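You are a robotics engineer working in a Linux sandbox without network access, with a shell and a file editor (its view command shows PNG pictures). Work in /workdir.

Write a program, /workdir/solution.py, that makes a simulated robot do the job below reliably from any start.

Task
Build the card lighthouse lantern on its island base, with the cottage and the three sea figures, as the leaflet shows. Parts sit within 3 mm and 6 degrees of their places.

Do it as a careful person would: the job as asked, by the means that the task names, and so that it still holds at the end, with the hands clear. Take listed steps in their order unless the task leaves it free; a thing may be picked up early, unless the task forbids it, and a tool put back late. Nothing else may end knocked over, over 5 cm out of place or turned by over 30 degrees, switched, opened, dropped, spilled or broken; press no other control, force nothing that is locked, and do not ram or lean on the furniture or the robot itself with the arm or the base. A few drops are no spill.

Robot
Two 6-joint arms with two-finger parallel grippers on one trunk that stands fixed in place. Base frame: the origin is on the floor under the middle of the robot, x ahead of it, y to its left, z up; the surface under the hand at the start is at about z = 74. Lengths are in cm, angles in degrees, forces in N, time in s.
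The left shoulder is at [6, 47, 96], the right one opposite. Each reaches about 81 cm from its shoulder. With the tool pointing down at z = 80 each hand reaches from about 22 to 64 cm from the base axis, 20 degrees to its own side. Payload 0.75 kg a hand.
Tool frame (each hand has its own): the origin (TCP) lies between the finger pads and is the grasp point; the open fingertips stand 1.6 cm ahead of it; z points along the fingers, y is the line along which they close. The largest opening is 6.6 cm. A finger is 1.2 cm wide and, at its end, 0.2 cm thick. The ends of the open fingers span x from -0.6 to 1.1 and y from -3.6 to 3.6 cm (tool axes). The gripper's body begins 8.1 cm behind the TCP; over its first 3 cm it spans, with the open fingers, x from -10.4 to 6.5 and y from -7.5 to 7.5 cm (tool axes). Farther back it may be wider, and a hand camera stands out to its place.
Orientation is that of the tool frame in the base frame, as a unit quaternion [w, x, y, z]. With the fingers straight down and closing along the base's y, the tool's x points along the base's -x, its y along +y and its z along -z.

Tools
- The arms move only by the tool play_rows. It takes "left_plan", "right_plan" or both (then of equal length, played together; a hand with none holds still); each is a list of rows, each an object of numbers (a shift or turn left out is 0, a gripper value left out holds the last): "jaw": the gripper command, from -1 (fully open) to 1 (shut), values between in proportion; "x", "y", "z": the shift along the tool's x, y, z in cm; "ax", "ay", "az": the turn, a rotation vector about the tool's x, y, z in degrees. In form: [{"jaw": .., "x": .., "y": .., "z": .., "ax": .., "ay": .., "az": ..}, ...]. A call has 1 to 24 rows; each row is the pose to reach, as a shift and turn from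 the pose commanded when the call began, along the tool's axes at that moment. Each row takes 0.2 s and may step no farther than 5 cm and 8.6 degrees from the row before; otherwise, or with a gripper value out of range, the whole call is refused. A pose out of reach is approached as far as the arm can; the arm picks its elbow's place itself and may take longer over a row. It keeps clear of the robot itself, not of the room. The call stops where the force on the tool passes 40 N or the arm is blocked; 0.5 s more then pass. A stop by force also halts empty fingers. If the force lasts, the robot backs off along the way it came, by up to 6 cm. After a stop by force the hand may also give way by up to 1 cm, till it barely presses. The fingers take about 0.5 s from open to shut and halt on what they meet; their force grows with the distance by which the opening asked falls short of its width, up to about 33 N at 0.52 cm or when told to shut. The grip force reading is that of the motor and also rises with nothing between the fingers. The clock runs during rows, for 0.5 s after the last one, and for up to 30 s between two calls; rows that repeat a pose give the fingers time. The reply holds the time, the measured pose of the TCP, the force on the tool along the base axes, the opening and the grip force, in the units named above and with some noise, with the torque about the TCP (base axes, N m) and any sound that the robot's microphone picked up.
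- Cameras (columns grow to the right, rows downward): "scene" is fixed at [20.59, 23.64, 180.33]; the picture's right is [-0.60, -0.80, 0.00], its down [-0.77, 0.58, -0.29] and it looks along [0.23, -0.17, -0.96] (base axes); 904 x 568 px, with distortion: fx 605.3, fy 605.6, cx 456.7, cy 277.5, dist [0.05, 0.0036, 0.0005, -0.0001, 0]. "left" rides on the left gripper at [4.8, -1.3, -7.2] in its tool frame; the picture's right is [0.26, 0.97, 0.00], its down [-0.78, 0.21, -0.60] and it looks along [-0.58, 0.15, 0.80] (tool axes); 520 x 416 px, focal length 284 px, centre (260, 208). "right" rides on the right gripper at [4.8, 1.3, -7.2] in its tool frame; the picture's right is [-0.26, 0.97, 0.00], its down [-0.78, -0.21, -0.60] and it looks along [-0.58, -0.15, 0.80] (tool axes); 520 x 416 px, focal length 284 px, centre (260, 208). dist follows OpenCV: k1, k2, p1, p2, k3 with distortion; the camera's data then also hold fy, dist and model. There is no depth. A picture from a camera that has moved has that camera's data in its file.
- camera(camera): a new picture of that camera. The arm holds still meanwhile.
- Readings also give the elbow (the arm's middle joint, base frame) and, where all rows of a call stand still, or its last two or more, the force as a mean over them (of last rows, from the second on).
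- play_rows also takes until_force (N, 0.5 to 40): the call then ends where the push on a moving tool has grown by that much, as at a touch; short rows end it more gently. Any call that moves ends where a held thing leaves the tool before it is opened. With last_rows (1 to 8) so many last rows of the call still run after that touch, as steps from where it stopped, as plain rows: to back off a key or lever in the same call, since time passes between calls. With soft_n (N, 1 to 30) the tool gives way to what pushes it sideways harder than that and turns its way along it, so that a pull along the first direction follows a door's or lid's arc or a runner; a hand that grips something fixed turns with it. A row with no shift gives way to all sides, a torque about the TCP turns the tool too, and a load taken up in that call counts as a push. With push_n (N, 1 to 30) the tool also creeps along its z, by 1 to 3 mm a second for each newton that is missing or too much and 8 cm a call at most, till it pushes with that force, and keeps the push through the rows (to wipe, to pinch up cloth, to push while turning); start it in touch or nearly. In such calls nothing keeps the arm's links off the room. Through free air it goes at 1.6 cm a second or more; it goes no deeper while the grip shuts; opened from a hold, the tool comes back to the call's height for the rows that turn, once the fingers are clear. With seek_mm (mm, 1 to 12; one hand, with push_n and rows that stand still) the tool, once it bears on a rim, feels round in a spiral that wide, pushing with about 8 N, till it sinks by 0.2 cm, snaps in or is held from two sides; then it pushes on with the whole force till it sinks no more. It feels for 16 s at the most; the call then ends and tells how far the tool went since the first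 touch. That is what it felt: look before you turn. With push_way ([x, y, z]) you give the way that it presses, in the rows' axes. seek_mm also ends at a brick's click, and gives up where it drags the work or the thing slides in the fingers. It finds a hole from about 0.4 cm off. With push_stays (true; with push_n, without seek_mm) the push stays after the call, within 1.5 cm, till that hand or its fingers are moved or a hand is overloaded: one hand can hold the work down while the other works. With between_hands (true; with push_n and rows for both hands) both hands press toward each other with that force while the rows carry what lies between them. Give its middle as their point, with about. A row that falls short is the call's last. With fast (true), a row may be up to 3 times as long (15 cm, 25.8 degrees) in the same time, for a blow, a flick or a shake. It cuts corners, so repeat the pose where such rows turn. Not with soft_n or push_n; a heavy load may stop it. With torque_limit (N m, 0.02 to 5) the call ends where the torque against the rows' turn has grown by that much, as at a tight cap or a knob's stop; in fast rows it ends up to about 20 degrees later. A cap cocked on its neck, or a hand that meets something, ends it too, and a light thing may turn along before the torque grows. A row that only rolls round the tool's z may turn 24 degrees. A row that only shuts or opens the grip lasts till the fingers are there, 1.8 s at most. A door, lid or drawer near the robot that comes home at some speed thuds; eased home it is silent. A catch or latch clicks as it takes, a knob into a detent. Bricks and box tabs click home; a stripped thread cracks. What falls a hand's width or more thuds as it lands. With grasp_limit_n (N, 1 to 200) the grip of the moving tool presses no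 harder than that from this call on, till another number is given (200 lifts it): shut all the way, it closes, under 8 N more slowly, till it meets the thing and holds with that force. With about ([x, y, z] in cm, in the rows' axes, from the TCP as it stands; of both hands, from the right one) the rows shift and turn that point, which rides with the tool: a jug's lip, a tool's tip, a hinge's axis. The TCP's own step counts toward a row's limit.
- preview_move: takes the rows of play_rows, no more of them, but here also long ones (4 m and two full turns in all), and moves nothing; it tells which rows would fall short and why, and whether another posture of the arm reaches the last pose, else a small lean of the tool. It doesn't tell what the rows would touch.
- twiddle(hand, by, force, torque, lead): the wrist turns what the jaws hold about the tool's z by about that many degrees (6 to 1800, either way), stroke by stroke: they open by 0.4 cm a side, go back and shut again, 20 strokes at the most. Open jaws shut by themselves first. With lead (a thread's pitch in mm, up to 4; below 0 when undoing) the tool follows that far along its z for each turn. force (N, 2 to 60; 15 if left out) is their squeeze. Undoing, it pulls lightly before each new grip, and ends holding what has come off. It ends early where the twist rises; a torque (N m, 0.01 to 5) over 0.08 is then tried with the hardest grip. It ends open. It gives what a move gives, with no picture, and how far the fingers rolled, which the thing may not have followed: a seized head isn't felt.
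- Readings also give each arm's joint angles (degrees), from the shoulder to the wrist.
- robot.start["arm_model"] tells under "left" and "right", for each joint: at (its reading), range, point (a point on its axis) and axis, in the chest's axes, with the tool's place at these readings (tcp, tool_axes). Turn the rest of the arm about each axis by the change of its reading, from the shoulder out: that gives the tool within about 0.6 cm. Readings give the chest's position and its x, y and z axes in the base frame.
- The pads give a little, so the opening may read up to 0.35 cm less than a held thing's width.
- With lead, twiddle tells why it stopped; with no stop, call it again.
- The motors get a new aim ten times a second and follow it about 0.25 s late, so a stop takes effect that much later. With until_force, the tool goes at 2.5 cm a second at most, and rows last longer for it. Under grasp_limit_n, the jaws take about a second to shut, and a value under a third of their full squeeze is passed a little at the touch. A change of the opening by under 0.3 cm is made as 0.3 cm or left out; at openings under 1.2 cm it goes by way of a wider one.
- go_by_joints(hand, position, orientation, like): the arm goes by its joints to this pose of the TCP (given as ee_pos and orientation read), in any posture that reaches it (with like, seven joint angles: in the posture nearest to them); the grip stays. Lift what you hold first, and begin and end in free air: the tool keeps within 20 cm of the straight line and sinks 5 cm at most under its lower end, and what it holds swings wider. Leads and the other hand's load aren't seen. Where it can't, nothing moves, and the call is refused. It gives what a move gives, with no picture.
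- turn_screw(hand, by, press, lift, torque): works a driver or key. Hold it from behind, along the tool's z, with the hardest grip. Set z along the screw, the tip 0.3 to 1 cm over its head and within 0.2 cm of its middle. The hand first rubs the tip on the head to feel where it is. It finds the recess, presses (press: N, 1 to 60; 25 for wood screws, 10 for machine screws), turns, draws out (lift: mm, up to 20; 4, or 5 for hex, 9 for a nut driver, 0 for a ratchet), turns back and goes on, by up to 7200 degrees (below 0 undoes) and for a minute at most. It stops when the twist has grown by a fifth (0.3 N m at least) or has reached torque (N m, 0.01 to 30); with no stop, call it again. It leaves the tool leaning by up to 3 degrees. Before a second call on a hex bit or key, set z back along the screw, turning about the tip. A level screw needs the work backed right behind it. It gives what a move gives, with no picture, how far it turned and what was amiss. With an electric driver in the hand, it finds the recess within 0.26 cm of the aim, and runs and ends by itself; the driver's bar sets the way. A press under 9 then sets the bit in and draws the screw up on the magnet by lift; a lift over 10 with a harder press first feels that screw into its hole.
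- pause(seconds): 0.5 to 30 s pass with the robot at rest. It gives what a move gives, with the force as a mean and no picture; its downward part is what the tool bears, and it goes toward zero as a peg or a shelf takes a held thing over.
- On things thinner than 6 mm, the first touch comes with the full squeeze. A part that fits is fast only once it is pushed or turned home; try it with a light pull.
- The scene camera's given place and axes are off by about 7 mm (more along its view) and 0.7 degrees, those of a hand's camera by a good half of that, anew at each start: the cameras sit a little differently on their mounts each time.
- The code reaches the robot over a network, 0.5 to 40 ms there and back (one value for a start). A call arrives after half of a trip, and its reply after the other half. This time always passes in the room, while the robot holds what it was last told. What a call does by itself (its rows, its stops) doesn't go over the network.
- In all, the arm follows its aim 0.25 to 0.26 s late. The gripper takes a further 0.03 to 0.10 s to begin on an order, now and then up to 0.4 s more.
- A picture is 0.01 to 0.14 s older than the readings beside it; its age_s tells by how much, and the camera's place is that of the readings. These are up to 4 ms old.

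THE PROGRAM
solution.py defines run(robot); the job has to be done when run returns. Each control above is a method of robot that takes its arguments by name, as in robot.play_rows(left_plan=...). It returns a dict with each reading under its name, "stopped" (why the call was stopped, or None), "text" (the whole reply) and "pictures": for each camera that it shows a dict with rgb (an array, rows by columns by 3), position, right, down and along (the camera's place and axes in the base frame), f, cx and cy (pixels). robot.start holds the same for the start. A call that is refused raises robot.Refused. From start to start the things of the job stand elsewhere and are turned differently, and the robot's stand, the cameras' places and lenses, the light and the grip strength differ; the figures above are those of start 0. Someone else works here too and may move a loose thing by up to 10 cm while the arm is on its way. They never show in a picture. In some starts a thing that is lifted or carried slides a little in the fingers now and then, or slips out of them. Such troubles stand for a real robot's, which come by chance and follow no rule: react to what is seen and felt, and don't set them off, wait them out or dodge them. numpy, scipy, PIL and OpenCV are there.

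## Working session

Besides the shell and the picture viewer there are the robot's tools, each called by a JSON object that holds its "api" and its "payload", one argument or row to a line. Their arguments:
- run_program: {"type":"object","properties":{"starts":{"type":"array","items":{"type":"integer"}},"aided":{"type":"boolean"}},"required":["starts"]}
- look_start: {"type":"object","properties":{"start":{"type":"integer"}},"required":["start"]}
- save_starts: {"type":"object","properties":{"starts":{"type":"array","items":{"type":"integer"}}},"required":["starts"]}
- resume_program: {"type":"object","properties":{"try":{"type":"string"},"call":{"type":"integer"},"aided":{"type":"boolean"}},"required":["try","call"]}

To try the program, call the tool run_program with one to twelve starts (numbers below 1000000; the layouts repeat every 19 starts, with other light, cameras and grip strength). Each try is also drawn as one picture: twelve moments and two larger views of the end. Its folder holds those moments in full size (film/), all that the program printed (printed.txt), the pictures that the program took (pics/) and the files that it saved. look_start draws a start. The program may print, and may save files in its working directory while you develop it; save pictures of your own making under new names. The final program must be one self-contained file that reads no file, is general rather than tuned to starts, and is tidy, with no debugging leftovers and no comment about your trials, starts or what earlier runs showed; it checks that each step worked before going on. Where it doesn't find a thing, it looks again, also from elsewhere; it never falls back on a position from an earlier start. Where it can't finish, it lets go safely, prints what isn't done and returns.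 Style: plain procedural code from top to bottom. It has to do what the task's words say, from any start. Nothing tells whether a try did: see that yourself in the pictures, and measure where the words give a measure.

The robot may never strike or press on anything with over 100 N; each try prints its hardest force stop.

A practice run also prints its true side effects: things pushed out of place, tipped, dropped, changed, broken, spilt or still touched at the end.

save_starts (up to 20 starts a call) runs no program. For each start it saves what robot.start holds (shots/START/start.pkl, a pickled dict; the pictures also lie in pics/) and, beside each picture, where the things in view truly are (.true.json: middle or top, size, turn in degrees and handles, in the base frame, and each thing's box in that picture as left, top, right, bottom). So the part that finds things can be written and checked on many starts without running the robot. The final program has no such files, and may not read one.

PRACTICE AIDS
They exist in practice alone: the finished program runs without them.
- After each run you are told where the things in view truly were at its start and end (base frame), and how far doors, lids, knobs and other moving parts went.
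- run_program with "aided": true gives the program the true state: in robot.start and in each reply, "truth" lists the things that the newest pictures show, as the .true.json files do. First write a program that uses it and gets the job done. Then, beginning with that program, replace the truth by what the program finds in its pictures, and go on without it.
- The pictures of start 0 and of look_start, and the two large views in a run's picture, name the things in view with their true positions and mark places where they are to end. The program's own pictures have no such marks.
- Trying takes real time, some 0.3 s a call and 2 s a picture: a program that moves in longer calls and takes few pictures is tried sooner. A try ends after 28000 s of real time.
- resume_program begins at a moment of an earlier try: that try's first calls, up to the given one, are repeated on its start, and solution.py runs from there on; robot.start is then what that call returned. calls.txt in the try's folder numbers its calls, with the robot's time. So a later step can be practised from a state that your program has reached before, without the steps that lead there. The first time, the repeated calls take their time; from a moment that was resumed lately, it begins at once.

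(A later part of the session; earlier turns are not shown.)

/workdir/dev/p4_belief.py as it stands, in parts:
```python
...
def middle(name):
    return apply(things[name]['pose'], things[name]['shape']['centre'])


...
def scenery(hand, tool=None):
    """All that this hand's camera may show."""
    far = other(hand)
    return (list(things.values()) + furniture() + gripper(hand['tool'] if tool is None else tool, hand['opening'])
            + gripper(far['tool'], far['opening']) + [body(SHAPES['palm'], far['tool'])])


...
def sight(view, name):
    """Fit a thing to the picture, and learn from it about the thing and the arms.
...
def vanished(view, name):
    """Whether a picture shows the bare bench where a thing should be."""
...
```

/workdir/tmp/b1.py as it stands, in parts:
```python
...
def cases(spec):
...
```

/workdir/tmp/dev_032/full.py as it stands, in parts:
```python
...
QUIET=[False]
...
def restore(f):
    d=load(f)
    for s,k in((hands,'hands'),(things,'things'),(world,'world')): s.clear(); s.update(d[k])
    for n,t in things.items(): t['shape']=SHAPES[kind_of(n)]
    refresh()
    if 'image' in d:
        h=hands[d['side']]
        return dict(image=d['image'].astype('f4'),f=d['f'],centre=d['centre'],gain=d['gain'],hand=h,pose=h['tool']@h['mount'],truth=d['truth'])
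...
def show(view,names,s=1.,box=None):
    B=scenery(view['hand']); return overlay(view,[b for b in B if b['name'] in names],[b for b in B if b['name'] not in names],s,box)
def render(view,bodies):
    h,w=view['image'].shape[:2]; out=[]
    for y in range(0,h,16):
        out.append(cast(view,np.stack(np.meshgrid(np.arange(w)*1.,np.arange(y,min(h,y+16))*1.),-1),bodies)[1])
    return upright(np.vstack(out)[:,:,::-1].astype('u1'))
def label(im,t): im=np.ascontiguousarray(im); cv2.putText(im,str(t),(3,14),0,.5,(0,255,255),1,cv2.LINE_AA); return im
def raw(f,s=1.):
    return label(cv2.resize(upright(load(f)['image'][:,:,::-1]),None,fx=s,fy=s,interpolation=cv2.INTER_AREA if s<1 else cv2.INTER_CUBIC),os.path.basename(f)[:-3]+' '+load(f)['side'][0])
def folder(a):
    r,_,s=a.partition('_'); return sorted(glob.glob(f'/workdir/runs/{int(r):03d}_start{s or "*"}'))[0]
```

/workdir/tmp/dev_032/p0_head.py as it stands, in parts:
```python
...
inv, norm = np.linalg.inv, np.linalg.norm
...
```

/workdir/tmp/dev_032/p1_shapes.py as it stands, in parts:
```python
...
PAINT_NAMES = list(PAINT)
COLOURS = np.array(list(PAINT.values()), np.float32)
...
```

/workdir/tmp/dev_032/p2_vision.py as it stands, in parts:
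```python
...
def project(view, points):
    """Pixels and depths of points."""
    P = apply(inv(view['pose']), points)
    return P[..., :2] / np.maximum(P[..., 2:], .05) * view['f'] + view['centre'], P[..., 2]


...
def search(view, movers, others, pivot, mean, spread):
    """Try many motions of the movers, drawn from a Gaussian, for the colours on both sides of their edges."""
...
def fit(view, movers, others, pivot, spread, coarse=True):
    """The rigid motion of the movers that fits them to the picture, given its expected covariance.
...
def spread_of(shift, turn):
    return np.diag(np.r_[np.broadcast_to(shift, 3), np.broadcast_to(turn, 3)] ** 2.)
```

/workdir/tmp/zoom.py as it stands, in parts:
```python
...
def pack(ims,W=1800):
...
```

{"api": "run_program", "payload": {
  "starts": [153,154,156,157,158,159,163,166],
  "aided": true
}}

```text
start 153: the program ran to its end; ended at 1131 s after 841 calls; force stops 0; side effects: none; picture: runs/033_start153/film.png
truly, at the start (base frame, cm): widest tower drum middle [64.9, 26.9, 76.3], turned -93.0 degrees; wide tower drum middle [35.5, 36.1, 75.6], turned -45.0 degrees; medium tower drum middle [63.5, 40.3, 75.6], turned -3.0 degrees; narrow tower drum middle [45.5, 17.3, 76.5], turned 94.0 degrees; narrowest tower drum middle [52.0, 17.5, 76.5], turned -90.0 degrees; tower gallery middle [39.2, 25.2, 75.9], turned 18.0 degrees; battery tea light middle [59.8, 16.3, 76.4], turned -135.0 degrees; lantern glazing middle [52.0, 36.6, 76.0], turned 145.0 degrees; lantern dome middle [30.2, 8.9, 76.0], turned -12.0 degrees; cottage gable middle [60.5, -21.0, 78.5], turned -90.0 degrees; cottage gable middle [60.5, -30.5, 78.5], turned -90.0 degrees; cottage wall middle [53.0, -20.4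, 76.9], turned -90.0 degrees; cottage wall middle [53.0, -30.4, 76.9], turned -90.0 degrees; cottage roof middle [35.1, -8.7, 77.4], turned 98.0 degrees; whale figure middle [45.0, -21.2, 77.2], turned -90.0 degrees; seahorse figure middle [45.0, -30.5, 78.1], turned -90.0 degrees
truly, at the end (base frame, cm): widest tower drum middle [54.8, 4.2, 78.1], turned -91.0 degrees; wide tower drum middle [54.8, 4.2, 80.7], turned 86.0 degrees; medium tower drum middle [54.8, 4.1, 83.3], turned -82.0 degrees; narrow tower drum middle [54.9, 4.1, 85.9], turned -162.0 degrees; narrowest tower drum middle [54.9, 4.1, 88.5], turned -14.0 degrees; tower gallery middle [54.9, 4.1, 90.5], turned 152.0 degrees; battery tea light middle [55.0, 4.0, 92.0], turned -120.0 degrees; lantern glazing middle [54.9, 4.1, 92.5], turned -5.0 degrees; lantern dome middle [54.8, 4.1, 95.8], turned 115.0 degrees; cottage gable middle [55.0, -10.0, 79.1], turned 179.0 degrees; cottage gable middle [55.0, -4.5, 79.1], turned 179.0 degrees; cottage wall middle [53.0, -7.1, 78.5], turned -90.0 degrees; cottage wall middle [57.0, -7.2, 78.5], turned -90.0 degrees; cottage roof middle [55.0, -7.3, 82.6], turned 90.0 degrees; whale figure middle [47.9, 5.5, 77.8], turned -90.0 degrees; seahorse figure middle [47.9, -2.0, 78.7], turned -90.0 degrees
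Setback: the left hand was stopped: the held thing left the tool
Setback: the drum2 is not where it was put
Setback: the left hand was stopped: the held thing left the tool
Setback: the left hand was stopped: the held thing left the tool
Setback: the left hand was stopped: the held thing left the tool
Lighthouse, cottage and figures are in place.

start 154: the program ran to its end; ended at 1151 s after 845 calls; force stops 0; side effects: none; picture: runs/033_start154/film.png
truly, at the start (base frame, cm): widest tower drum middle [59.8, 18.0, 76.5], turned -90.0 degrees; wide tower drum middle [46.2, 26.6, 76.5], turned 7.0 degrees; medium tower drum middle [37.4, 12.0, 76.5], turned -110.0 degrees; narrow tower drum middle [51.0, 40.3, 75.6], turned -175.0 degrees; narrowest tower drum middle [74.6, 26.8, 75.6], turned -124.0 degrees; tower gallery middle [37.2, 29.5, 75.9], turned 81.0 degrees; battery tea light middle [54.0, 17.0, 76.4], turned -60.0 degrees; lantern glazing middle [61.4, 37.7, 76.0], turned -156.0 degrees; lantern dome middle [34.2, 19.7, 76.8], turned 3.0 degrees; cottage gable middle [60.5, -21.0, 78.5], turned -90.0 degrees; cottage gable middle [60.5, -30.5, 78.5], turned -90.0 degrees; cottage wall middle [53.0, -20.4, 76.9], turned -90.0 degrees; cottage wall middle [53.0, -30.4, 76.9], turned -90.0 degrees; cottage roof middle [32.5, -1.4, 77.4], turned 164.0 degrees; whale figure middle [45.0, -21.2, 77.2], turned -90.0 degrees; seahorse figure middle [45.0, -30.5, 78.1], turned -90.0 degrees
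truly, at the end (base frame, cm): widest tower drum middle [54.8, 4.3, 78.1], turned -137.0 degrees; wide tower drum middle [54.8, 4.3, 80.7], turned -147.0 degrees; medium tower drum middle [54.8, 4.3, 83.3], turned 163.0 degrees; narrow tower drum middle [54.8, 4.3, 85.9], turned -85.0 degrees; narrowest tower drum middle [54.8, 4.2, 88.5], turned -171.0 degrees; tower gallery middle [54.8, 4.3, 90.5], turned -126.0 degrees; battery tea light middle [54.8, 4.3, 92.0], turned -1.0 degrees; lantern glazing middle [54.8, 4.2, 92.5], turned 95.0 degrees; lantern dome middle [54.8, 4.2, 95.8], turned -120.0 degrees; cottage gable middle [55.0, -9.9, 79.1], turned 180.0 degrees; cottage gable middle [55.0, -4.4, 79.1], turned 179.0 degrees; cottage wall middle [53.0, -7.1, 78.5], turned -90.0 degrees; cottage wall middle [56.9, -7.2, 78.5], turned 90.0 degrees; cottage roof middle [55.0, -7.1, 82.6], turned 90.0 degrees; whale figure middle [48.0, 5.5, 77.8], turned -90.0 degrees; seahorse figure middle [47.9, -1.9, 78.7], turned -90.0 degrees
Setback: the right hand was stopped: the held thing left the tool
Setback: the left hand was stopped: the held thing left the tool
Setback: the left hand was stopped: the held thing left the tool
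Setback: the left hand was stopped: the held thing left the tool
Lighthouse, cottage and figures are in place.

start 156: the program ran to its end; ended at 1253 s after 870 calls; force stops 0; side effects: none; picture: runs/033_start156/film.png
truly, at the start (base frame, cm): widest tower drum middle [54.4, 11.3, 76.5], turned 20.0 degrees; wide tower drum middle [52.7, 34.4, 75.6], turned -81.0 degrees; medium tower drum middle [64.6, 18.1, 75.6], turned -178.0 degrees; narrow tower drum middle [41.0, 35.7, 75.6], turned -144.0 degrees; narrowest tower drum middle [33.8, 0.1, 76.5], turned 82.0 degrees; tower gallery middle [28.3, 16.1, 75.9], turned 95.0 degrees; battery tea light middle [37.0, 28.8, 75.5], turned 70.0 degrees; lantern glazing middle [53.4, 21.2, 76.9], turned -84.0 degrees; lantern dome middle [44.4, 11.3, 76.8], turned -115.0 degrees; cottage gable middle [55.5, -26.0, 78.5], turned -90.0 degrees; cottage gable middle [55.5, -35.5, 78.5], turned -90.0 degrees; cottage wall middle [48.0, -25.4, 76.9], turned -90.0 degrees; cottage wall middle [48.0, -35.4, 76.9], turned -90.0 degrees; cottage roof middle [32.4, -14.7, 77.4], turned -3.0 degrees; whale figure middle [40.0, -26.1, 77.2], turned -90.0 degrees; seahorse figure middle [40.0, -35.5, 78.1], turned -90.0 degrees
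truly, at the end (base frame, cm): widest tower drum middle [49.7, -0.7, 78.1], turned 51.0 degrees; wide tower drum middle [49.7, -0.8, 80.7], turned 116.0 degrees; medium tower drum middle [49.7, -0.8, 83.3], turned -176.0 degrees; narrow tower drum middle [49.7, -0.8, 85.9], turned -54.0 degrees; narrowest tower drum middle [49.7, -0.8, 88.5], turned -44.0 degrees; tower gallery middle [49.7, -0.8, 90.5], turned -53.0 degrees; battery tea light middle [49.7, -0.8, 92.0], turned 163.0 degrees; lantern glazing middle [49.8, -0.9, 92.5], turned 177.0 degrees; lantern dome middle [49.7, -0.9, 95.8], turned -21.0 degrees; cottage gable middle [50.0, -14.8, 79.1], turned 180.0 degrees; cottage gable middle [50.0, -9.3, 79.1], turned 0.0 degrees; cottage wall middle [48.0, -12.1, 78.5], turned 90.0 degrees; cottage wall middle [52.0, -12.1, 78.5], turned 90.0 degrees; cottage roof middle [50.0, -12.2, 82.6], turned 90.0 degrees; whale figure middle [43.0, 0.5, 77.8], turned -90.0 degrees; seahorse figure middle [42.9, -6.9, 78.7], turned -90.0 degrees
Setback: the right hand was stopped: the held thing left the tool
Setback: the left hand was stopped: the held thing left the tool
Setback: things by the drum5 are not where they were
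Setback: the left hand was stopped: the held thing left the tool
Setback: the left hand was stopped: the held thing left the tool
Lighthouse, cottage and figures are in place.

start 157: the program ran to its end; ended at 1079 s after 742 calls; force stops 0; side effects: none; picture: runs/033_start157/film.png
truly, at the start (base frame, cm): widest tower drum middle [47.7, 33.0, 76.1], turned -108.0 degrees; wide tower drum middle [40.1, 14.6, 76.5], turned 115.0 degrees; medium tower drum middle [61.7, 30.8, 76.5], turned -175.0 degrees; narrow tower drum middle [30.5, 12.1, 76.2], turned -101.0 degrees; narrowest tower drum middle [52.2, 14.4, 76.5], turned -132.0 degrees; tower gallery middle [32.4, 25.3, 75.9], turned -87.0 degrees; battery tea light middle [34.0, 38.8, 75.5], turned 33.0 degrees; lantern glazing middle [72.8, 28.7, 76.0], turned -64.0 degrees; lantern dome middle [40.2, 5.1, 76.8], turned 0.0 degrees; cottage gable middle [60.5, -21.0, 78.5], turned -90.0 degrees; cottage gable middle [60.5, -30.5, 78.5], turned -90.0 degrees; cottage wall middle [53.0, -20.4, 76.9], turned -90.0 degrees; cottage wall middle [53.0, -30.4, 76.9], turned -90.0 degrees; cottage roof middle [34.0, -4.2, 77.4], turned 46.0 degrees; whale figure middle [45.0, -21.2, 77.2], turned -90.0 degrees; seahorse figure middle [45.0, -30.5, 78.1], turned -90.0 degrees
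truly, at the end (base frame, cm): widest tower drum middle [54.7, 4.2, 78.1], turned 102.0 degrees; wide tower drum middle [54.7, 4.1, 80.7], turned -125.0 degrees; medium tower drum middle [54.7, 4.1, 83.3], turned -144.0 degrees; narrow tower drum middle [54.7, 4.2, 85.9], turned 34.0 degrees; narrowest tower drum middle [54.7, 4.2, 88.5], turned -74.0 degrees; tower gallery middle [54.8, 4.1, 90.5], turned 17.0 degrees; battery tea light middle [54.8, 4.2, 92.0], turned 123.0 degrees; lantern glazing middle [54.8, 4.2, 92.5], turned -109.0 degrees; lantern dome middle [54.7, 4.1, 95.8], turned -72.0 degrees; cottage gable middle [54.8, -10.0, 79.1], turned 179.0 degrees; cottage gable middle [54.9, -4.5, 79.1], turned 179.0 degrees; cottage wall middle [52.9, -7.1, 78.5], turned -90.0 degrees; cottage wall middle [56.9, -7.2, 78.5], turned 90.0 degrees; cottage roof middle [54.8, -7.3, 82.6], turned 90.0 degrees; whale figure middle [47.9, 5.5, 77.8], turned -90.0 degrees; seahorse figure middle [47.9, -2.0, 78.7], turned -90.0 degrees
Setback: the left hand was stopped: the held thing left the tool
Setback: the left hand was stopped: the held thing left the tool
Setback: the left hand was stopped: the held thing left the tool
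Setback: the left hand was stopped: the held thing left the tool
Lighthouse, cottage and figures are in place.

start 158: the program ran to its end; ended at 1239 s after 872 calls; force stops 0; side effects: none; picture: runs/033_start158/film.png
truly, at the start (base frame, cm): widest tower drum middle [54.8, 13.0, 76.5], turned -90.0 degrees; wide tower drum middle [67.6, 17.0, 75.6], turned 117.0 degrees; medium tower drum middle [27.8, 16.2, 76.5], turned 5.0 degrees; narrow tower drum middle [49.3, 32.5, 75.6], turned 105.0 degrees; narrowest tower drum middle [28.6, 2.8, 76.5], turned -46.0 degrees; tower gallery middle [35.6, 32.9, 75.0], turned -147.0 degrees; battery tea light middle [48.0, 25.9, 76.4], turned 27.0 degrees; lantern glazing middle [37.0, 19.8, 76.9], turned -40.0 degrees; lantern dome middle [28.7, -7.0, 76.8], turned 144.0 degrees; cottage gable middle [55.5, -26.0, 78.5], turned -90.0 degrees; cottage gable middle [55.5, -35.5, 78.5], turned -90.0 degrees; cottage wall middle [48.0, -25.4, 76.9], turned -90.0 degrees; cottage wall middle [48.0, -35.4, 76.9], turned -90.0 degrees; cottage roof middle [29.9, -18.0, 77.3], turned 90.0 degrees; whale figure middle [40.0, -26.2, 77.2], turned -90.0 degrees; seahorse figure middle [40.0, -35.5, 78.1], turned -90.0 degrees
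truly, at the end (base frame, cm): widest tower drum middle [49.8, -0.8, 78.1], turned -56.0 degrees; wide tower drum middle [49.8, -0.8, 80.7], turned 86.0 degrees; medium tower drum middle [49.8, -0.8, 83.3], turned 139.0 degrees; narrow tower drum middle [49.8, -0.8, 85.9], turned -151.0 degrees; narrowest tower drum middle [49.9, -0.7, 88.5], turned -139.0 degrees; tower gallery middle [49.9, -0.8, 90.5], turned -11.0 degrees; battery tea light middle [49.9, -0.7, 92.0], turned 129.0 degrees; lantern glazing middle [49.8, -0.8, 92.5], turned 77.0 degrees; lantern dome middle [49.7, -0.8, 95.8], turned 2.0 degrees; cottage gable middle [50.0, -14.9, 79.1], turned -180.0 degrees; cottage gable middle [50.0, -9.3, 79.1], turned 0.0 degrees; cottage wall middle [48.0, -12.1, 78.5], turned 90.0 degrees; cottage wall middle [52.0, -12.1, 78.5], turned 90.0 degrees; cottage roof middle [50.0, -12.2, 82.6], turned -90.0 degrees; whale figure middle [43.0, 0.5, 77.8], turned -90.0 degrees; seahorse figure middle [43.0, -6.9, 78.7], turned -90.0 degrees
Setback: the right hand was stopped: the held thing left the tool
Setback: the left hand was stopped: the held thing left the tool
Setback: the left hand was stopped: the held thing left the tool
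Setback: the left hand was stopped: the held thing left the tool
Lighthouse, cottage and figures are in place.

start 159: the program ran to its end; ended at 1050 s after 656 calls; force stops 0; side effects: none; picture: runs/033_start159/film.png
truly, at the start (base frame, cm): widest tower drum middle [56.8, 21.8, 76.5], turned 64.0 degrees; wide tower drum middle [44.5, 27.0, 76.5], turned -90.0 degrees; medium tower drum middle [73.2, 26.1, 75.6], turned 7.0 degrees; narrow tower drum middle [42.0, 17.2, 76.5], turned -62.0 degrees; narrowest tower drum middle [38.6, 36.6, 75.6], turned -7.0 degrees; tower gallery middle [34.4, 25.9, 75.9], turned 74.0 degrees; battery tea light middle [48.0, 34.4, 75.5], turned 76.0 degrees; lantern glazing middle [55.6, 41.5, 76.0], turned -143.0 degrees; lantern dome middle [30.9, 10.9, 76.4], turned 72.0 degrees; cottage gable middle [60.5, -21.0, 78.5], turned -90.0 degrees; cottage gable middle [60.5, -30.5, 78.5], turned -90.0 degrees; cottage wall middle [53.0, -20.4, 76.9], turned -90.0 degrees; cottage wall middle [53.0, -30.4, 76.9], turned -90.0 degrees; cottage roof middle [36.4, -2.9, 77.4], turned 61.0 degrees; whale figure middle [45.0, -21.2, 77.2], turned -90.0 degrees; seahorse figure middle [45.0, -30.5, 78.1], turned -90.0 degrees
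truly, at the end (base frame, cm): widest tower drum middle [54.8, 4.2, 78.1], turned -11.0 degrees; wide tower drum middle [54.8, 4.1, 80.7], turned 114.0 degrees; medium tower drum middle [54.7, 4.1, 83.3], turned 21.0 degrees; narrow tower drum middle [54.7, 4.1, 85.9], turned 174.0 degrees; narrowest tower drum middle [54.7, 4.2, 88.5], turned 128.0 degrees; tower gallery middle [54.7, 4.2, 90.5], turned -105.0 degrees; battery tea light middle [48.0, 34.4, 75.5], turned 76.0 degrees; lantern glazing middle [55.6, 41.5, 76.0], turned -143.0 degrees; lantern dome middle [30.9, 10.9, 76.4], turned 72.0 degrees; cottage gable middle [55.0, -10.0, 79.1], turned -180.0 degrees; cottage gable middle [55.0, -4.4, 79.1], turned 180.0 degrees; cottage wall middle [53.0, -7.2, 78.5], turned -90.0 degrees; cottage wall middle [57.0, -7.2, 78.5], turned 90.0 degrees; cottage roof middle [55.0, -7.1, 82.6], turned 90.0 degrees; whale figure middle [45.0, -21.2, 77.2], turned -90.0 degrees; seahorse figure middle [45.0, -30.5, 78.1], turned -90.0 degrees
Setback: the left hand was stopped: the held thing left the tool
Setback: the left hand was stopped: the held thing left the tool
Setback: the drum2 is not where it was put
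Setback: the drum2 is not where it was put
Setback: things by the light are not where they were
Setback: things by the light are not where they were
Setback: things by the light are not where they were
Not done: light, glazing, dome, whale, seahorse, boat

start 163: the program ran to its end; ended at 954 s after 588 calls; force stops 0; side effects: none; picture: runs/033_start163/film.png
truly, at the start (base frame, cm): widest tower drum middle [48.7, 26.2, 76.5], turned -29.0 degrees; wide tower drum middle [31.3, 31.3, 76.5], turned -104.0 degrees; medium tower drum middle [59.7, 33.3, 76.3], turned -116.0 degrees; narrow tower drum middle [31.5, 22.5, 76.5], turned -90.0 degrees; narrowest tower drum middle [28.8, 10.7, 76.5], turned -77.0 degrees; tower gallery middle [31.3, 40.8, 75.0], turned -49.0 degrees; battery tea light middle [57.2, 9.9, 76.4], turned -26.0 degrees; lantern glazing middle [50.1, 37.7, 76.5], turned -124.0 degrees; lantern dome middle [40.1, 41.5, 75.9], turned 48.0 degrees; cottage gable middle [55.5, -16.0, 78.5], turned -90.0 degrees; cottage gable middle [55.5, -25.5, 78.5], turned -90.0 degrees; cottage wall middle [48.0, -15.4, 76.9], turned -90.0 degrees; cottage wall middle [48.0, -25.4, 76.9], turned -90.0 degrees; cottage roof middle [29.8, -9.2, 77.4], turned 14.0 degrees; whale figure middle [40.0, -16.2, 77.2], turned -90.0 degrees; seahorse figure middle [40.0, -25.5, 78.1], turned -90.0 degrees
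truly, at the end (base frame, cm): widest tower drum middle [49.8, 9.2, 78.1], turned -48.0 degrees; wide tower drum middle [49.8, 9.2, 80.7], turned 108.0 degrees; medium tower drum middle [49.7, 9.2, 83.3], turned -163.0 degrees; narrow tower drum middle [49.8, 9.2, 85.9], turned 61.0 degrees; narrowest tower drum middle [49.8, 9.2, 88.5], turned 163.0 degrees; tower gallery middle [49.9, 9.2, 90.5], turned -124.0 degrees; battery tea light middle [50.0, 16.5, 76.1], turned 102.0 degrees; lantern glazing middle [50.1, 37.7, 76.5], turned -124.0 degrees; lantern dome middle [40.1, 41.5, 75.9], turned 48.0 degrees; cottage gable middle [50.0, 0.7, 79.1], turned 180.0 degrees; cottage wall middle [48.0, -2.1, 78.5], turned -90.0 degrees; cottage roof middle [50.0, -2.2, 82.6], turned -90.0 degrees; whale figure middle [40.0, -16.1, 77.2], turned -90.0 degrees; seahorse figure middle [40.0, -25.5, 78.1], turned -90.0 degrees; boat figure middle [32.0, -17.1, 78.1], turned -90.0 degrees; lighthouse project board middle [43.0, 3.0, 74.9], turned -90.0 degrees
Setback: the left hand was stopped: the held thing left the tool
Setback: the left hand was stopped: the held thing left the tool
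Setback: the left hand was stopped: the held thing left the tool
Setback: things by the drum3 are not where they were
Setback: the left hand was stopped: the held thing left the tool
Setback: the light cannot be reached
Setback: the light cannot be reached
Setback: the light cannot be reached
Setback: the light cannot be reached
Setback: the light cannot be reached
Setback: the light cannot be reached
Setback: the light cannot be reached
Setback: the light cannot be reached
Setback: the light cannot be reached
Not done: light, glazing, dome, whale, seahorse, boat

start 166: the program ran to its end; ended at 1260 s after 863 calls; force stops 0; side effects: none; picture: runs/033_start166/film.png
truly, at the start (base frame, cm): widest tower drum middle [60.1, 16.2, 76.5], turned 164.0 degrees; wide tower drum middle [54.6, 39.8, 75.6], turned 10.0 degrees; medium tower drum middle [41.5, 37.1, 75.6], turned 4.0 degrees; narrow tower drum middle [40.5, 6.6, 76.5], turned 151.0 degrees; narrowest tower drum middle [71.8, 30.2, 75.6], turned 115.0 degrees; tower gallery middle [31.6, 37.3, 75.0], turned -112.0 degrees; battery tea light middle [53.0, 15.9, 76.4], turned -40.0 degrees; lantern glazing middle [52.8, 24.7, 76.9], turned 101.0 degrees; lantern dome middle [43.2, 19.7, 76.8], turned -100.0 degrees; cottage gable middle [60.5, -21.0, 78.5], turned -90.0 degrees; cottage gable middle [60.5, -30.5, 78.5], turned -90.0 degrees; cottage wall middle [53.0, -20.4, 76.9], turned -90.0 degrees; cottage wall middle [53.0, -30.4, 76.9], turned -90.0 degrees; cottage roof middle [35.9, -10.5, 77.4], turned -120.0 degrees; whale figure middle [45.0, -21.2, 77.2], turned -90.0 degrees; seahorse figure middle [45.0, -30.5, 78.1], turned -90.0 degrees
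truly, at the end (base frame, cm): widest tower drum middle [54.8, 4.2, 78.1], turned 146.0 degrees; wide tower drum middle [54.8, 4.1, 80.7], turned 81.0 degrees; medium tower drum middle [54.8, 4.1, 83.3], turned 133.0 degrees; narrow tower drum middle [54.8, 4.1, 85.9], turned 89.0 degrees; narrowest tower drum middle [54.8, 4.1, 88.5], turned 83.0 degrees; tower gallery middle [54.8, 4.1, 90.5], turned -86.0 degrees; battery tea light middle [54.8, 4.1, 92.0], turned 14.0 degrees; lantern glazing middle [54.7, 4.2, 92.5], turned 8.0 degrees; lantern dome middle [54.7, 4.2, 95.8], turned 24.0 degrees; cottage gable middle [54.9, -10.0, 79.1], turned 179.0 degrees; cottage gable middle [55.0, -4.4, 79.1], turned 179.0 degrees; cottage wall middle [53.0, -7.1, 78.5], turned -90.0 degrees; cottage wall middle [56.9, -7.2, 78.5], turned 90.0 degrees; cottage roof middle [54.9, -7.3, 82.6], turned 89.0 degrees; whale figure middle [48.0, 5.5, 77.8], turned -90.0 degrees; seahorse figure middle [47.9, -2.0, 78.7], turned -90.0 degrees
Setback: the left hand was stopped: the held thing left the tool
Setback: the left hand was stopped: the held thing left the tool
Setback: the left hand was stopped: the held thing left the tool
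Setback: the left hand was stopped: the held thing left the tool
Setback: things by the glazing are not where they were
Lighthouse, cottage and figures are in place.
```

```bash
cd /workdir; grep -H -E " SLIP " runs/033*/log.txt | sed 's/runs.033_start//; s/.log.txt//' | cut -c1-90; awk '/in gallery/{f=1} f' runs/033_start159/log.txt | grep -v -E "travel|steer|ease|sight (left|right) island" | head -70 | cut -c1-170
```

```text
153:334|487|820 SLIP drum2 8 go_by_joints [54.59 4.34 83.03]
153:498|688|1128 SLIP drum5 6 go_by_joints [54.27 4.01 89.11]
153:574|792|1306 SLIP light 8 go_by_joints [54.52 3.89 92.16]
153:650|891|1475 SLIP dome 2 play_rows [28.93 10.08 86.60]
154:235|366|669 SLIP roof 2 play_rows [32.60 -3.61 88.35]
154:300|456|780 SLIP drum1 2 play_rows [60.10 17.94 83.59]
154:405|600|977 SLIP drum3 2 play_rows [49.16 6.39 86.58]
154:658|916|1500 SLIP glazing 4 go_by_joints [55.00 3.90 97.46]
156:271|452|784 SLIP roof 6 go_by_joints [49.86 -11.80 83.92]
156:294|484|821 SLIP drum1 2 play_rows [52.43 9.01 83.23]
156:631|928|1547 SLIP glazing 2 play_rows [52.61 22.10 82.76]
156:724|1066|1808 SLIP dome 8 go_by_joints [49.59 -0.50 96.58]
157:319|542|1083 SLIP drum2 6 go_by_joints [54.13 4.26 81.24]
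157:352|583|1148 SLIP drum3 8 go_by_joints [54.27 4.08 84.22]
157:540|824|1582 SLIP glazing 4 go_by_joints [54.34 4.23 97.38]
157:565|862|1633 SLIP dome 4 go_by_joints [54.36 4.33 97.92]
158:300|482|850 SLIP roof 2 play_rows [33.15 -16.58 84.81]
158:378|590|1000 SLIP drum1 8 go_by_joints [49.49 -1.50 78.51]
158:574|846|1376 SLIP gallery 2 play_rows [47.04 18.46 85.48]
158:689|1012|1638 SLIP glazing 6 go_by_joints [49.93 -0.91 97.40]
159:285|460|803 SLIP drum1 4 go_by_joints [54.27 3.85 80.60]
159:315|504|862 SLIP drum2 6 go_by_joints [54.68 4.25 82.76]
163:30|131|370 SLIP light 2 play_rows [45.18 18.85 84.90]
163:321|538|1004 SLIP drum1 4 go_by_joints [49.08 7.96 80.52]
163:341|566|1035 SLIP drum2 1 play_rows [31.38 30.50 78.44]
163:535|819|1450 SLIP gallery 2 play_rows [45.46 22.40 88.66]
166:352|545|941 SLIP drum3 6 go_by_joints [53.82 3.72 84.04]
166:373|577|978 SLIP drum4 1 play_rows [39.74 6.36 79.53]
166:495|738|1208 SLIP gallery 2 play_rows [46.65 14.04 91.79]
166:606|896|1474 SLIP glazing 1 play_rows [52.36 24.27 80.36]
637|1004|1605   in gallery [0.01 -0.00 -0.10] [-36.46 38.55 67.20 -22.70 40.21 -141.79] ([54.7, 4.1, 90.6], -105.0, 1)
640|1010|1611 PIC 161 left [1.23 1.21 1.28]
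641|1010|1612 PIC 162 right [1.23 1.23 1.25]
641|1010|1612   sight right drum5 0.97 30 [0.00 0.02 -0.01 0.01 0.01 -0.08] sd [0.07 0.07 0.03 0.19 0.18 1.66]
641|1010|1613   sight right drum4 1.00 87 [-0.01 -0.01 -0.00 0.00 -0.03 -0.01] sd [0.07 0.07 0.03 0.16 0.16 1.20]
641|1010|1615   sight left gallery 0.96 330 [0.02 0.00 -0.03 -0.16 0.30 -0.99] sd [0.16 0.16 0.15 3.00 3.00 3.00]
641|1010|1616   sight right gallery 0.82 326 [0.01 0.01 0.04 0.50 -0.63 0.24] sd [0.04 0.04 0.07 0.86 1.02 1.31]
641|1010|1616   left gallery True [-0.02 -0.03 0.01] 0.39 0.70 ([54.7, 4.2, 90.5], -105.0, 0)
641|1010|1619 PLAN light 0.96 left 35.00 True [54.27 3.70 90.37]
644|1018|1623 PIC 163 left [1.23 1.23 1.30]
644|1018|1624   sight left light 0.59 91 [-0.04 0.02 -0.07 -0.20 -0.01 0.83] sd [0.08 0.05 0.07 0.46 0.42 2.38]
644|1018|1624   sight left light 0.49 57 [-0.09 0.13 -0.17 -0.37 -0.15 1.62] sd [0.35 0.34 0.31 6.02 6.01 6.46]
644|1018|1624   wider light [False] [False]
644|1018|1624 FORGET light [48.21 34.00 75.52] ([48.0, 34.4, 75.5], 76.0, 0)
644|1018|1624   sight left glazing 0.47 173 [-0.03 0.01 -0.06 0.07 0.12 -0.02] sd [0.09 0.06 0.08 0.31 0.32 1.86]
644|1018|1625   identify [49.25 32.25 76.70] False light 0.42 0
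644|1018|1625 TROUBLE things by the light are not where they were
646|1023|1628 PIC 164 left [1.26 1.29 1.35]
646|1023|1629   sight left glazing 0.84 228 [0.01 0.01 -0.02 -0.01 -0.06 -0.15] sd [0.07 0.05 0.07 0.23 0.24 1.68]
646|1023|1630   identify [47.00 34.00 76.70] False light 0.81 0
646|1023|1630   sight left light 0.90 100 [0.12 -0.00 -0.18 -0.41 0.18 -0.04] sd [0.37 0.37 0.35 4.00 4.00 4.00]
646|1023|1632 PLAN light 0.97 left 35.00 True [54.27 3.70 90.37]
649|1030|1637 PIC 165 left [1.24 1.24 1.32]
649|1030|1637   sight left light 0.59 87 [-0.03 0.05 -0.05 -0.30 1.00 -0.16] sd [0.12 0.06 0.12 1.42 1.68 3.86]
649|1030|1638   sight left light 0.50 59 [-0.05 0.14 -0.14 0.06 1.05 -1.18] sd [0.36 0.35 0.32 6.16 6.23 7.14]
649|1030|1638   wider light [False] [False]
649|1030|1638 FORGET light [48.20 33.99 75.50] ([48.0, 34.4, 75.5], 76.0, 0)
649|1030|1638   sight left glazing 0.55 249 [-0.01 -0.00 -0.03 0.04 0.11 -0.02] sd [0.09 0.06 0.08 0.30 0.30 1.63]
649|1030|1638   identify [49.00 32.25 76.70] False light 0.42 0
649|1030|1638 TROUBLE things by the light are not where they were
651|1035|1642 PIC 166 left [1.24 1.26 1.33]
651|1035|1642   sight left glazing 0.83 232 [0.01 0.01 -0.01 -0.04 -0.07 -0.04] sd [0.06 0.04 0.07 0.21 0.22 1.42]
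651|1035|1643   identify [47.00 34.00 76.70] False light 0.78 0
651|1035|1643   sight left light 0.82 68 [0.01 0.00 -0.04 -0.12 0.73 0.20] sd [0.37 0.37 0.35 4.00 4.00 4.00]
651|1035|1643 PLAN light 0.97 left 35.00 True [54.27 3.70 90.37]
654|1042|1648 PIC 167 left [1.29 1.29 1.37]
654|1042|1648   sight left light 0.56 83 [0.01 0.06 -0.09 -0.36 0.06 -1.11] sd [0.12 0.06 0.13 1.93 2.31 3.91]
654|1042|1648   sight left light 0.47 56 [-0.02 0.13 -0.15 -0.16 0.28 -2.38] sd [0.36 0.35 0.33 6.30 6.43 7.16]
654|1042|1648   wider light [False] [False]
654|1042|1648 FORGET light [48.16 33.99 75.53] ([48.0, 34.4, 75.5], 76.0, 0)
654|1042|1649   sight left glazing 0.52 214 [-0.02 0.02 -0.04 0.04 0.14 -0.41] sd [0.09 0.06 0.08 0.29 0.29 1.40]
654|1042|1649   identify [49.00 32.50 76.70] False light 0.41 0
654|1042|1649 TROUBLE things by the light are not where they were
656|1050|1654 END
```

```bash
cd /workdir; awk '/SLIP light/{f=1} f' runs/033_start163/log.txt | grep -v -E "travel|steer|ease|sight (left|right) island" | head -40 | cut -c1-170
```

```text
30|131|370 SLIP light 2 play_rows [45.18 18.85 84.90]
30|131|370 STOPPED left t: 131.2
left_ee_pos: [45.99, 20.11, 85.92]
left_orientation: [-0.054, -0.24, 0.969, -0.001]
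left_ft_force: [7.9, -4.4, -2.9]
left_mean force: [8.49, -5.84, -2.04]
left_torque: [-0.15, -0.08, 0.02]
left_opening: 3.3
left_gripper_force: 0.0
left_joint angles: [32.1, 34.6, 0.0, 78.0, 4.8, 71.7, 58.1]
left_elbow: [24.6, 35.41, 117.3]
right_ee_pos: [28.0, -19.9, 95.95]
right_orientation: [0.057, -0.533, 0.844, 0.027]
right_ft_force: [0.7, 1.0, -0.4]
right_mean force: [0.9, 1.17, -0.48]
right_torque: [0.04, 0.01, 0.03]
right_opening: 6.6
right_gripper_force: 0.0
right_joint angles: [50.5, -3.1, 0.0, 113.7, 1.0, 62.3, -14.6]
right_elbow: [8.69, -43.72, 126.29]
left joints allow a turn about the tool's z of: [230.0, -110.0]
chest position: [0.03, -0.0, 95.98]
chest axes: [[1.0, 0.0, 0.0], [0.0, 1.0, 0.0], [0.0, 0.0, 1.0]]
30|131|370 TROUBLE the left hand was stopped: the held thing left the tool
35|137|374 PIC 9 left [1.03 1.02 1.04]
36|137|375 PIC 10 right [1.20 1.25 1.32]
36|137|376   sight left light 0.15 15 [0.85 -0.68 0.20 4.85 5.55 1.89] sd [0.55 0.55 0.52 8.22 8.32 8.15]
36|137|376   sight right light 0.00 0 [-0.36 -0.11 -0.57 0.60 -1.25 -0.05] sd [0.55 0.55 0.52 8.22 8.32 8.15]
36|137|376   sight left light 0.18 18 [1.43 -0.60 -0.16 -7.90 7.50 0.15] sd [0.65 0.65 0.60 10.18 10.26 10.12]
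36|137|376   sight right light 0.00 0 [-0.40 -0.11 -0.62 0.80 -2.12 -0.23] sd [0.65 0.65 0.60 10.18 10.25 10.12]
36|137|376   wider light [False, False] [False, False]
36|137|376 FORGET light [45.22 18.85 84.90] ([48.8, 20.3, 76.1], -79.0, 90)
38|141|379 PIC 11 left [1.08 1.07 1.11]
38|141|380   sight left drum1 0.98 175 [-0.01 -0.00 -0.00 -0.05 -0.05 -0.13] sd [0.04 0.03 0.05 0.32 0.30 1.13]
38|141|380   sight left drum4 1.00 140 [0.01 0.01 -0.00 -0.05 0.25 -0.04] sd [0.03 0.04 0.06 0.41 0.45 1.92]
38|141|380   sight left drum5 1.00 199 [0.02 -0.08 -0.13 0.11 0.64 -0.59] sd [0.03 0.06 0.10 0.83 0.78 3.11]
38|141|381   sight left glazing 0.22 82 [0.08 -0.08 -0.23 -0.27 -0.25 -0.79] sd [0.06 0.04 0.10 1.01 0.71 3.04]
38|141|382   sight left glazing 0.89 316 [-0.38 -0.55 0.19 -20.61 14.14 -3.05] sd [0.37 0.37 0.32 6.09 6.04 6.73]
38|141|382   wider glazing [False] [True]
38|141|382   sight left dome 1.00 47 [0.02 -0.02 0.03 0.68 0.09 -0.22] sd [0.05 0.09 0.11 0.96 0.98 3.47]
```

```bash
cd /workdir; export OMP_NUM_THREADS=1; cat > tmp/rw.py <<'E'
import sys; sys.path.insert(0,'/workdir/dev')
from full import *
d=folder('33_159'); ims=[]
for n in (163,164):
    v=restore(f'{d}/s{n:03d}.pk')
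    ims.append(raw(f'{d}/s{n:03d}.pk'))
    if 'light' not in things: continue
    sight(v,'island')
    print(n, sight(v,'light'), vanished(v,'light'))
    ims.append(show(v,['light'],5,True))
    ims.append(render(v,scenery(v['hand'])))
cv2.imwrite('/workdir/tmp/a.png',pack(ims,1600))
E
python tmp/rw.py; sed -n 1,40p dev/p1_shapes.py; grep -h "sight left light" runs/03[02]*/log.txt | awk '{print $5}' | sort -n | awk '{a[NR]=$1} END{for(i=1;i<=NR;i+=int(NR/25)) printf a[i]" "; print NR}'
```

```text
  sight left island 0.85 28 [-0.04 0.02 -0.01 0.05 0.04 -0.08] sd [0.17 0.08 0.16 0.24 0.25 0.25]
  sight left light 0.59 91 [-0.04 0.02 -0.07 -0.20 -0.01 0.83] sd [0.08 0.05 0.07 0.46 0.42 2.38]
  vanished light 502 0.15
163 False False
# ---------------------------------------------------------------- shapes of the kit and the gripper

PAINT = dict(
    backdrop=(170, 165, 155), table=(200, 172, 136), mat=(81, 107, 96), wood=(192, 168, 131),
    paper=(235, 235, 217), sea=(116, 154, 194), foam=(220, 228, 226), sand=(219, 215, 168),
    side=(58, 80, 116), tan=(192, 178, 150), lining=(147, 137, 108), slot=(30, 34, 42), hole=(0, 0, 0),
    red=(180, 84, 68), white=(200, 202, 187), navy=(65, 69, 100), yellow=(228, 197, 84),
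    orange=(290, 200, 68), gable=(128, 155, 178), wall=(195, 197, 180), pane=(195, 180, 122),
    frame=(80, 85, 115), pale=(148, 168, 199), whale=(56, 66, 127), ochre=(190, 173, 100),
    amber=(172, 125, 47), sail=(206, 213, 204), brick=(136, 61, 46), cut=(178, 166, 139), finger=(52, 51, 46))
PAINT_NAMES = list(PAINT)
COLOURS = np.array(list(PAINT.values()), np.float32)


def triangles(corners):
    """Cut a flat polygon into triangles by clipping its ears."""
    P = np.array(corners, float)
    up = np.cross(P, np.roll(P, -1, 0)).sum(0)
    out = []
    while len(P) > 3:
        for i in range(len(P)):
            ear = P[[i - 1, i, (i + 1) % len(P)]]
            sides = np.roll(ear, -1, 0) - ear
            inside = (np.cross(sides, P[:, None] - ear) @ up > 1e-9).all(1)
            if np.cross(sides[0], sides[1]) @ up > 0 and not inside.any():
                break
        out.append(ear)
        P = np.delete(P, i, 0)
    return out + [P]


def flat(corners, paint):
    return [(t, paint) for t in triangles(corners)]


def band(low, high, paint):
    """The faces between two closed loops of equally many points."""
    return [(np.array(t, float), paint) for i in range(len(low))
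            for t in ((low[i - 1], low[i], high[i]), (low[i - 1], high[i], high[i - 1]))]

0.00 0.34 0.42 0.49 0.56 0.62 0.66 0.72 0.74 0.76 0.79 0.81 0.83 0.84 0.86 0.87 0.89 0.91 0.93 0.94 0.96 0.97 0.99 1.00 1.00 1.00 351
```

View /workdir/tmp/a.png

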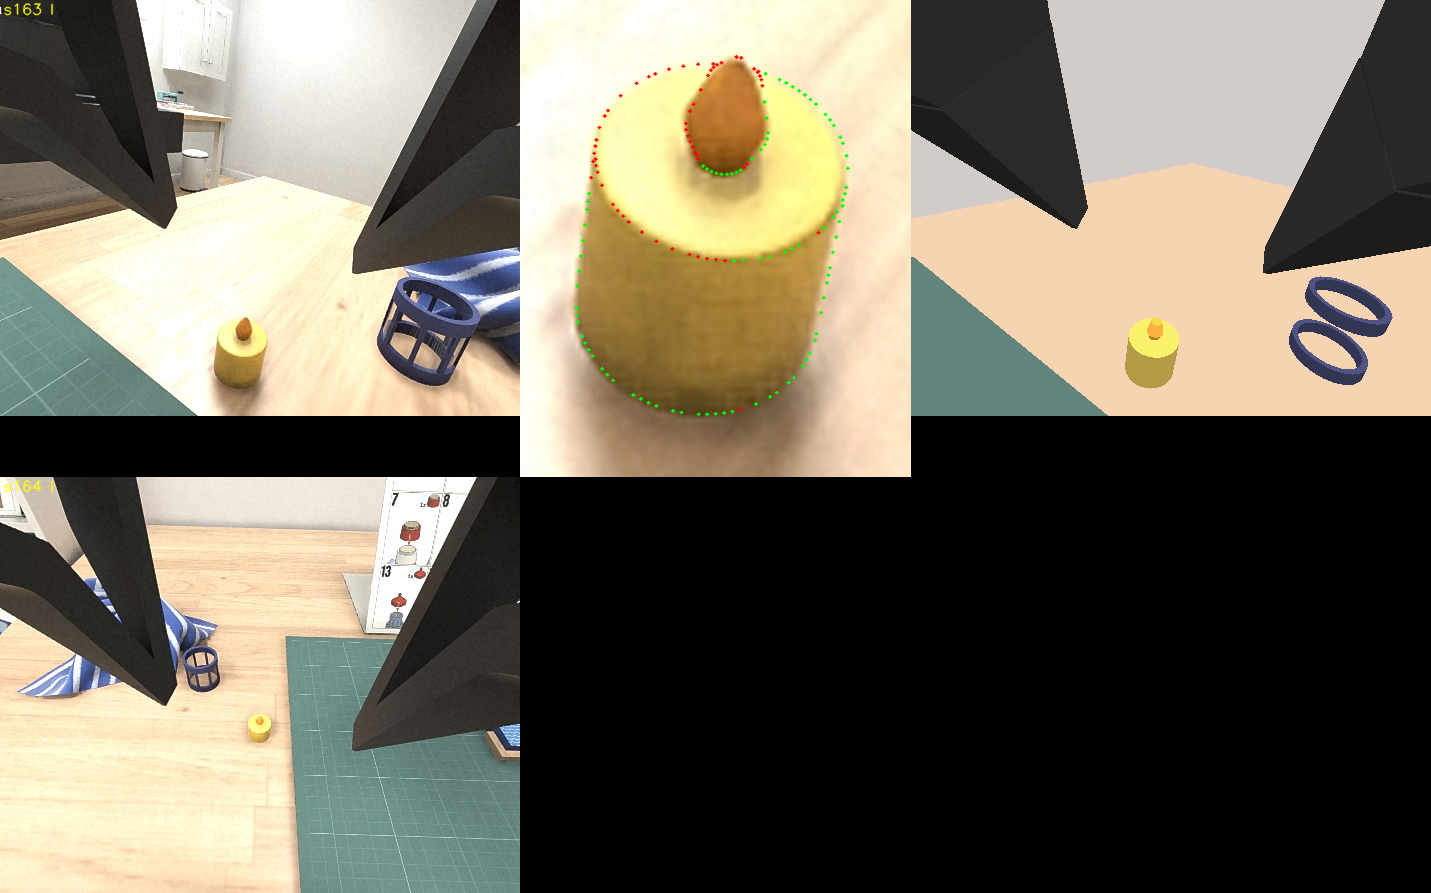

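```bash
cd /workdir; cat > tmp/fals.py <<'E'
import sys,re,glob,pickle,os
sys.path.insert(0,'/workdir/dev')
import numpy as np
from collections import defaultdict
out=defaultdict(list)
for f in sorted(glob.glob('runs/02[789]*/log.txt')+glob.glob('runs/03*/log.txt')):
    L=open(f).read().split('\n')
    for i,l in enumerate(L):
        m=re.search(r'wider (\w+(?: [ab])?) (\[.*?\]) (\[.*?\])',l)
        if not m or 'True' in m[2] or 'True' in m[3]: continue
        name=m[1]; n=len(eval(m[2]))
        s=[re.search(r'sight \w+ '+name+r' ([\d.]+) (\d+)',x) for x in L[max(0,i-2*n-2):i]]
        s=[(float(x[1]),int(x[2])) for x in s if x]
        nxt=' '.join(L[i+1:i+3])
        v=re.search(r'vanished '+name+r' (\d+) ([\d.]+)',nxt)
        g=re.search(r'FORGET '+name+r' \[(.*?)\] \(\[(.*?)\]',nxt)
        d=None
        if g: d=round(float(np.linalg.norm(np.array(g[1].split(),float)-np.array(g[2].split(','),float))),1)
        key='gone' if d is not None and d>.7 else 'forgot-there' if d is not None else 'kept'
        out[key].append((s[0] if s else None,name,f[5:-8],v and v[2],d))
for k in ('gone','forgot-there'):
    print(k)
    for r in sorted(out[k],key=lambda r:r[0] or (0,0),reverse=True)[:22]: print('  ',r)
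print(len(out['kept']))
from collections import Counter
print(Counter(r[1] for r in out['kept']))
print(np.histogram([r[0][0] for r in out['kept'] if r[0]],np.arange(0,1.01,.1))[0])
E
python tmp/fals.py
```

```text
gone
   ((0.28, 41), 'roof', '033_start158', None, 7.4)
   ((0.26, 49), 'drum2', '033_start159', None, 11.9)
   ((0.2, 55), 'glazing', '032_start168', None, 3.1)
   ((0.19, 38), 'drum3', '033_start154', None, 8.9)
   ((0.19, 30), 'drum2', '033_start159', None, 3.6)
   ((0.18, 64), 'gallery', '033_start163', None, 12.9)
   ((0.18, 16), 'roof', '033_start154', None, 11.0)
   ((0.15, 46), 'gallery', '033_start166', None, 16.0)
   ((0.15, 15), 'light', '033_start163', None, 9.6)
   ((0.13, 51), 'glazing', '033_start166', None, 1.1)
   ((0.13, 39), 'gallery', '033_start158', None, 9.7)
   ((0.11, 11), 'roof', '029_start44', None, 2.4)
   ((0.09, 18), 'glazing', '033_start156', None, 5.9)
   ((0.08, 14), 'drum1', '033_start154', None, 7.1)
   ((0.02, 5), 'glazing', '030_start62', None, 8.7)
   ((0.01, 4), 'drum1', '029_start52', None, 6.0)
   ((0.01, 1), 'drum1', '030_start69', None, 5.0)
   ((0.01, 1), 'dome', '033_start153', None, 10.7)
   ((0.01, 1), 'drum1', '033_start156', None, 6.9)
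   ((0.0, 1), 'drum2', '029_start40', None, 6.6)
   ((0.0, 0), 'glazing', '030_start72', None, 9.3)
   ((0.0, 0), 'dome', '030_start75', '1.00', 5.4)
forgot-there
   ((0.59, 91), 'light', '033_start159', None, 0.5)
   ((0.59, 87), 'light', '033_start159', None, 0.5)
   ((0.56, 83), 'light', '033_start159', None, 0.4)
   ((0.41, 29), 'light', '030_start70', None, 0.4)
21
Counter({'gallery': 5, 'drum2': 4, 'drum4': 3, 'roof': 3, 'light': 3, 'wall a': 1, 'glazing': 1, 'drum5': 1})
[5 2 4 5 3 2 0 0 0 0]
```

```bash
cd /workdir; export OMP_NUM_THREADS=1; cat > tmp/fl.py <<'E'
import sys,re; sys.path.insert(0,'/workdir/dev')
from full import *
QUIET[0]=True; ims=[]
for f in sorted(glob.glob('/workdir/runs/03[023]*/log.txt')):
    L=open(f).read().split('\n'); on=False
    for l in L:
        if 'PLAN light' in l: on=True
        m=re.search(r'PIC (\d+)',l)
        if on and m:
            v=restore(f[:-7]+f's{int(m[1]):03d}.pk'); sight(v,'island'); sight(v,'light')
            p=project(v,middle('light')[None])[0][0].astype(int)
            im=np.pad(v['image'][:,:,::-1].astype('u1'),((60,60),(60,60),(0,0)))[max(0,p[1]):p[1]+120,max(0,p[0]):p[0]+120][::-1,::-1]
            if im.shape[:2]==(120,120): ims.append(label(cv2.resize(im,None,fx=1.4,fy=1.4),f.split('start')[1][:3]))
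            break
cv2.imwrite('/workdir/tmp/a.png',pack(ims,1400))
E
python tmp/fl.py
```

```text
(no output)
```

View /workdir/tmp/a.png

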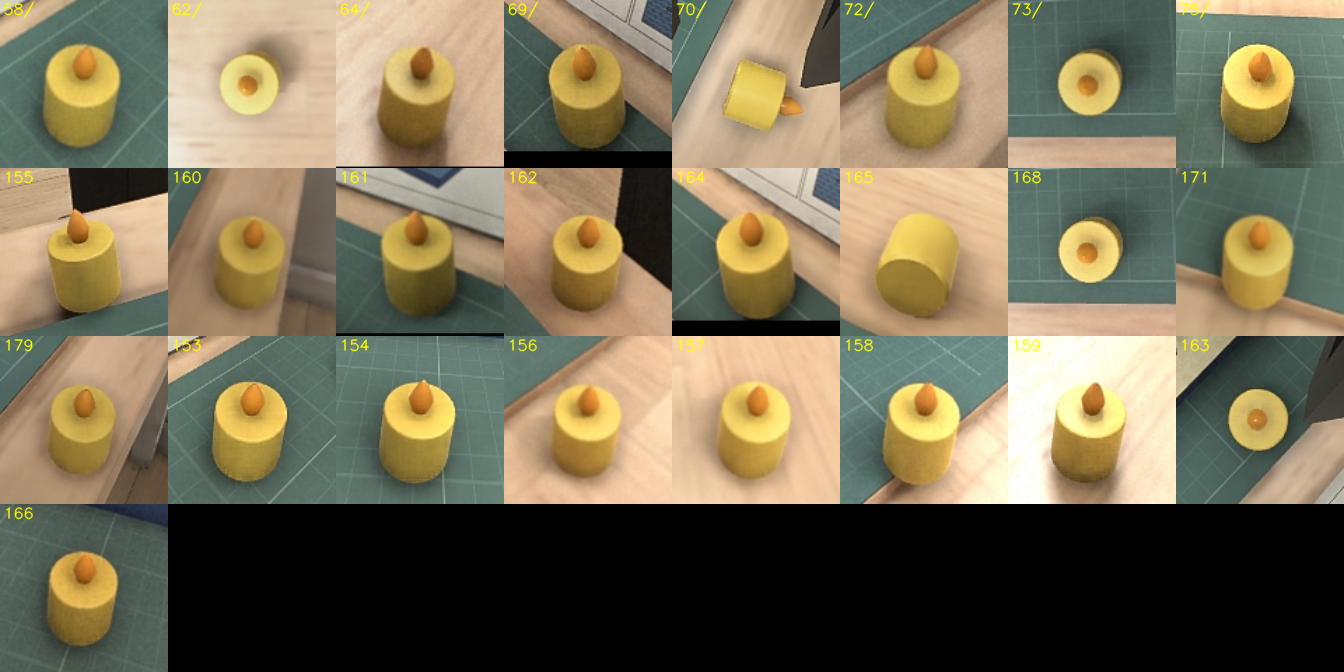

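```bash
cd /workdir; export OMP_NUM_THREADS=1; cat > tmp/fl2.py <<'E'
import sys,re; sys.path.insert(0,'/workdir/dev')
from full import *
import full
QUIET[0]=True; cases=[]
for f in sorted(glob.glob('/workdir/runs/03[023]*/log.txt')):
    L=open(f).read().split('\n'); on=False; pics=[]; cur={}
    for l in L:
        if 'PLAN light' in l: on=True
        elif ' PLAN ' in l: on=False
        m=re.search(r'PIC (\d+) (\w+)',l)
        if m: cur[m[2]]=int(m[1])
        m=re.search(r'sight (\w+) light',l)
        if on and m and cur[m[1]] not in pics: pics.append(cur[m[1]])
    for n in pics[:1]+pics[3:4]+pics[-1:]:
        v=restore(f[:-7]+f's{n:03d}.pk')
        if 'light' not in things: continue
        sight(v,'island')
        if not sight(v,'light') and not 'start159' in f: continue
        B=scenery(v['hand']); v=dict(v); 
        cases.append((v,[dict(b) for b in B if b['name']=='light'],[dict(b) for b in B if b['name']!='light'],middle('light')))
print(len(cases))
k=PAINT_NAMES.index('orange')
for c in ((290,200,68),(270,170,60),(250,160,60),(240,145,52),(220,135,50)):
    COLOURS[k]=c
    s=np.array([fit(v,m,o,p,spread_of(.05,.5),False)['share'] for v,m,o,p in cases])
    print(c,s.mean().round(3),np.sort(s)[:8])
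E
python tmp/fl2.py
```

```text
67
(290, 200, 68) 0.89 [0.55 0.59 0.61 0.64 0.65 0.71 0.73 0.73]
(270, 170, 60) 0.894 [0.6  0.63 0.64 0.64 0.65 0.67 0.73 0.73]
(250, 160, 60) 0.895 [0.6  0.64 0.64 0.64 0.65 0.68 0.73 0.73]
(240, 145, 52) 0.891 [0.6  0.63 0.64 0.64 0.65 0.65 0.73 0.73]
(220, 135, 50) 0.891 [0.6  0.64 0.64 0.65 0.65 0.65 0.73 0.73]
```

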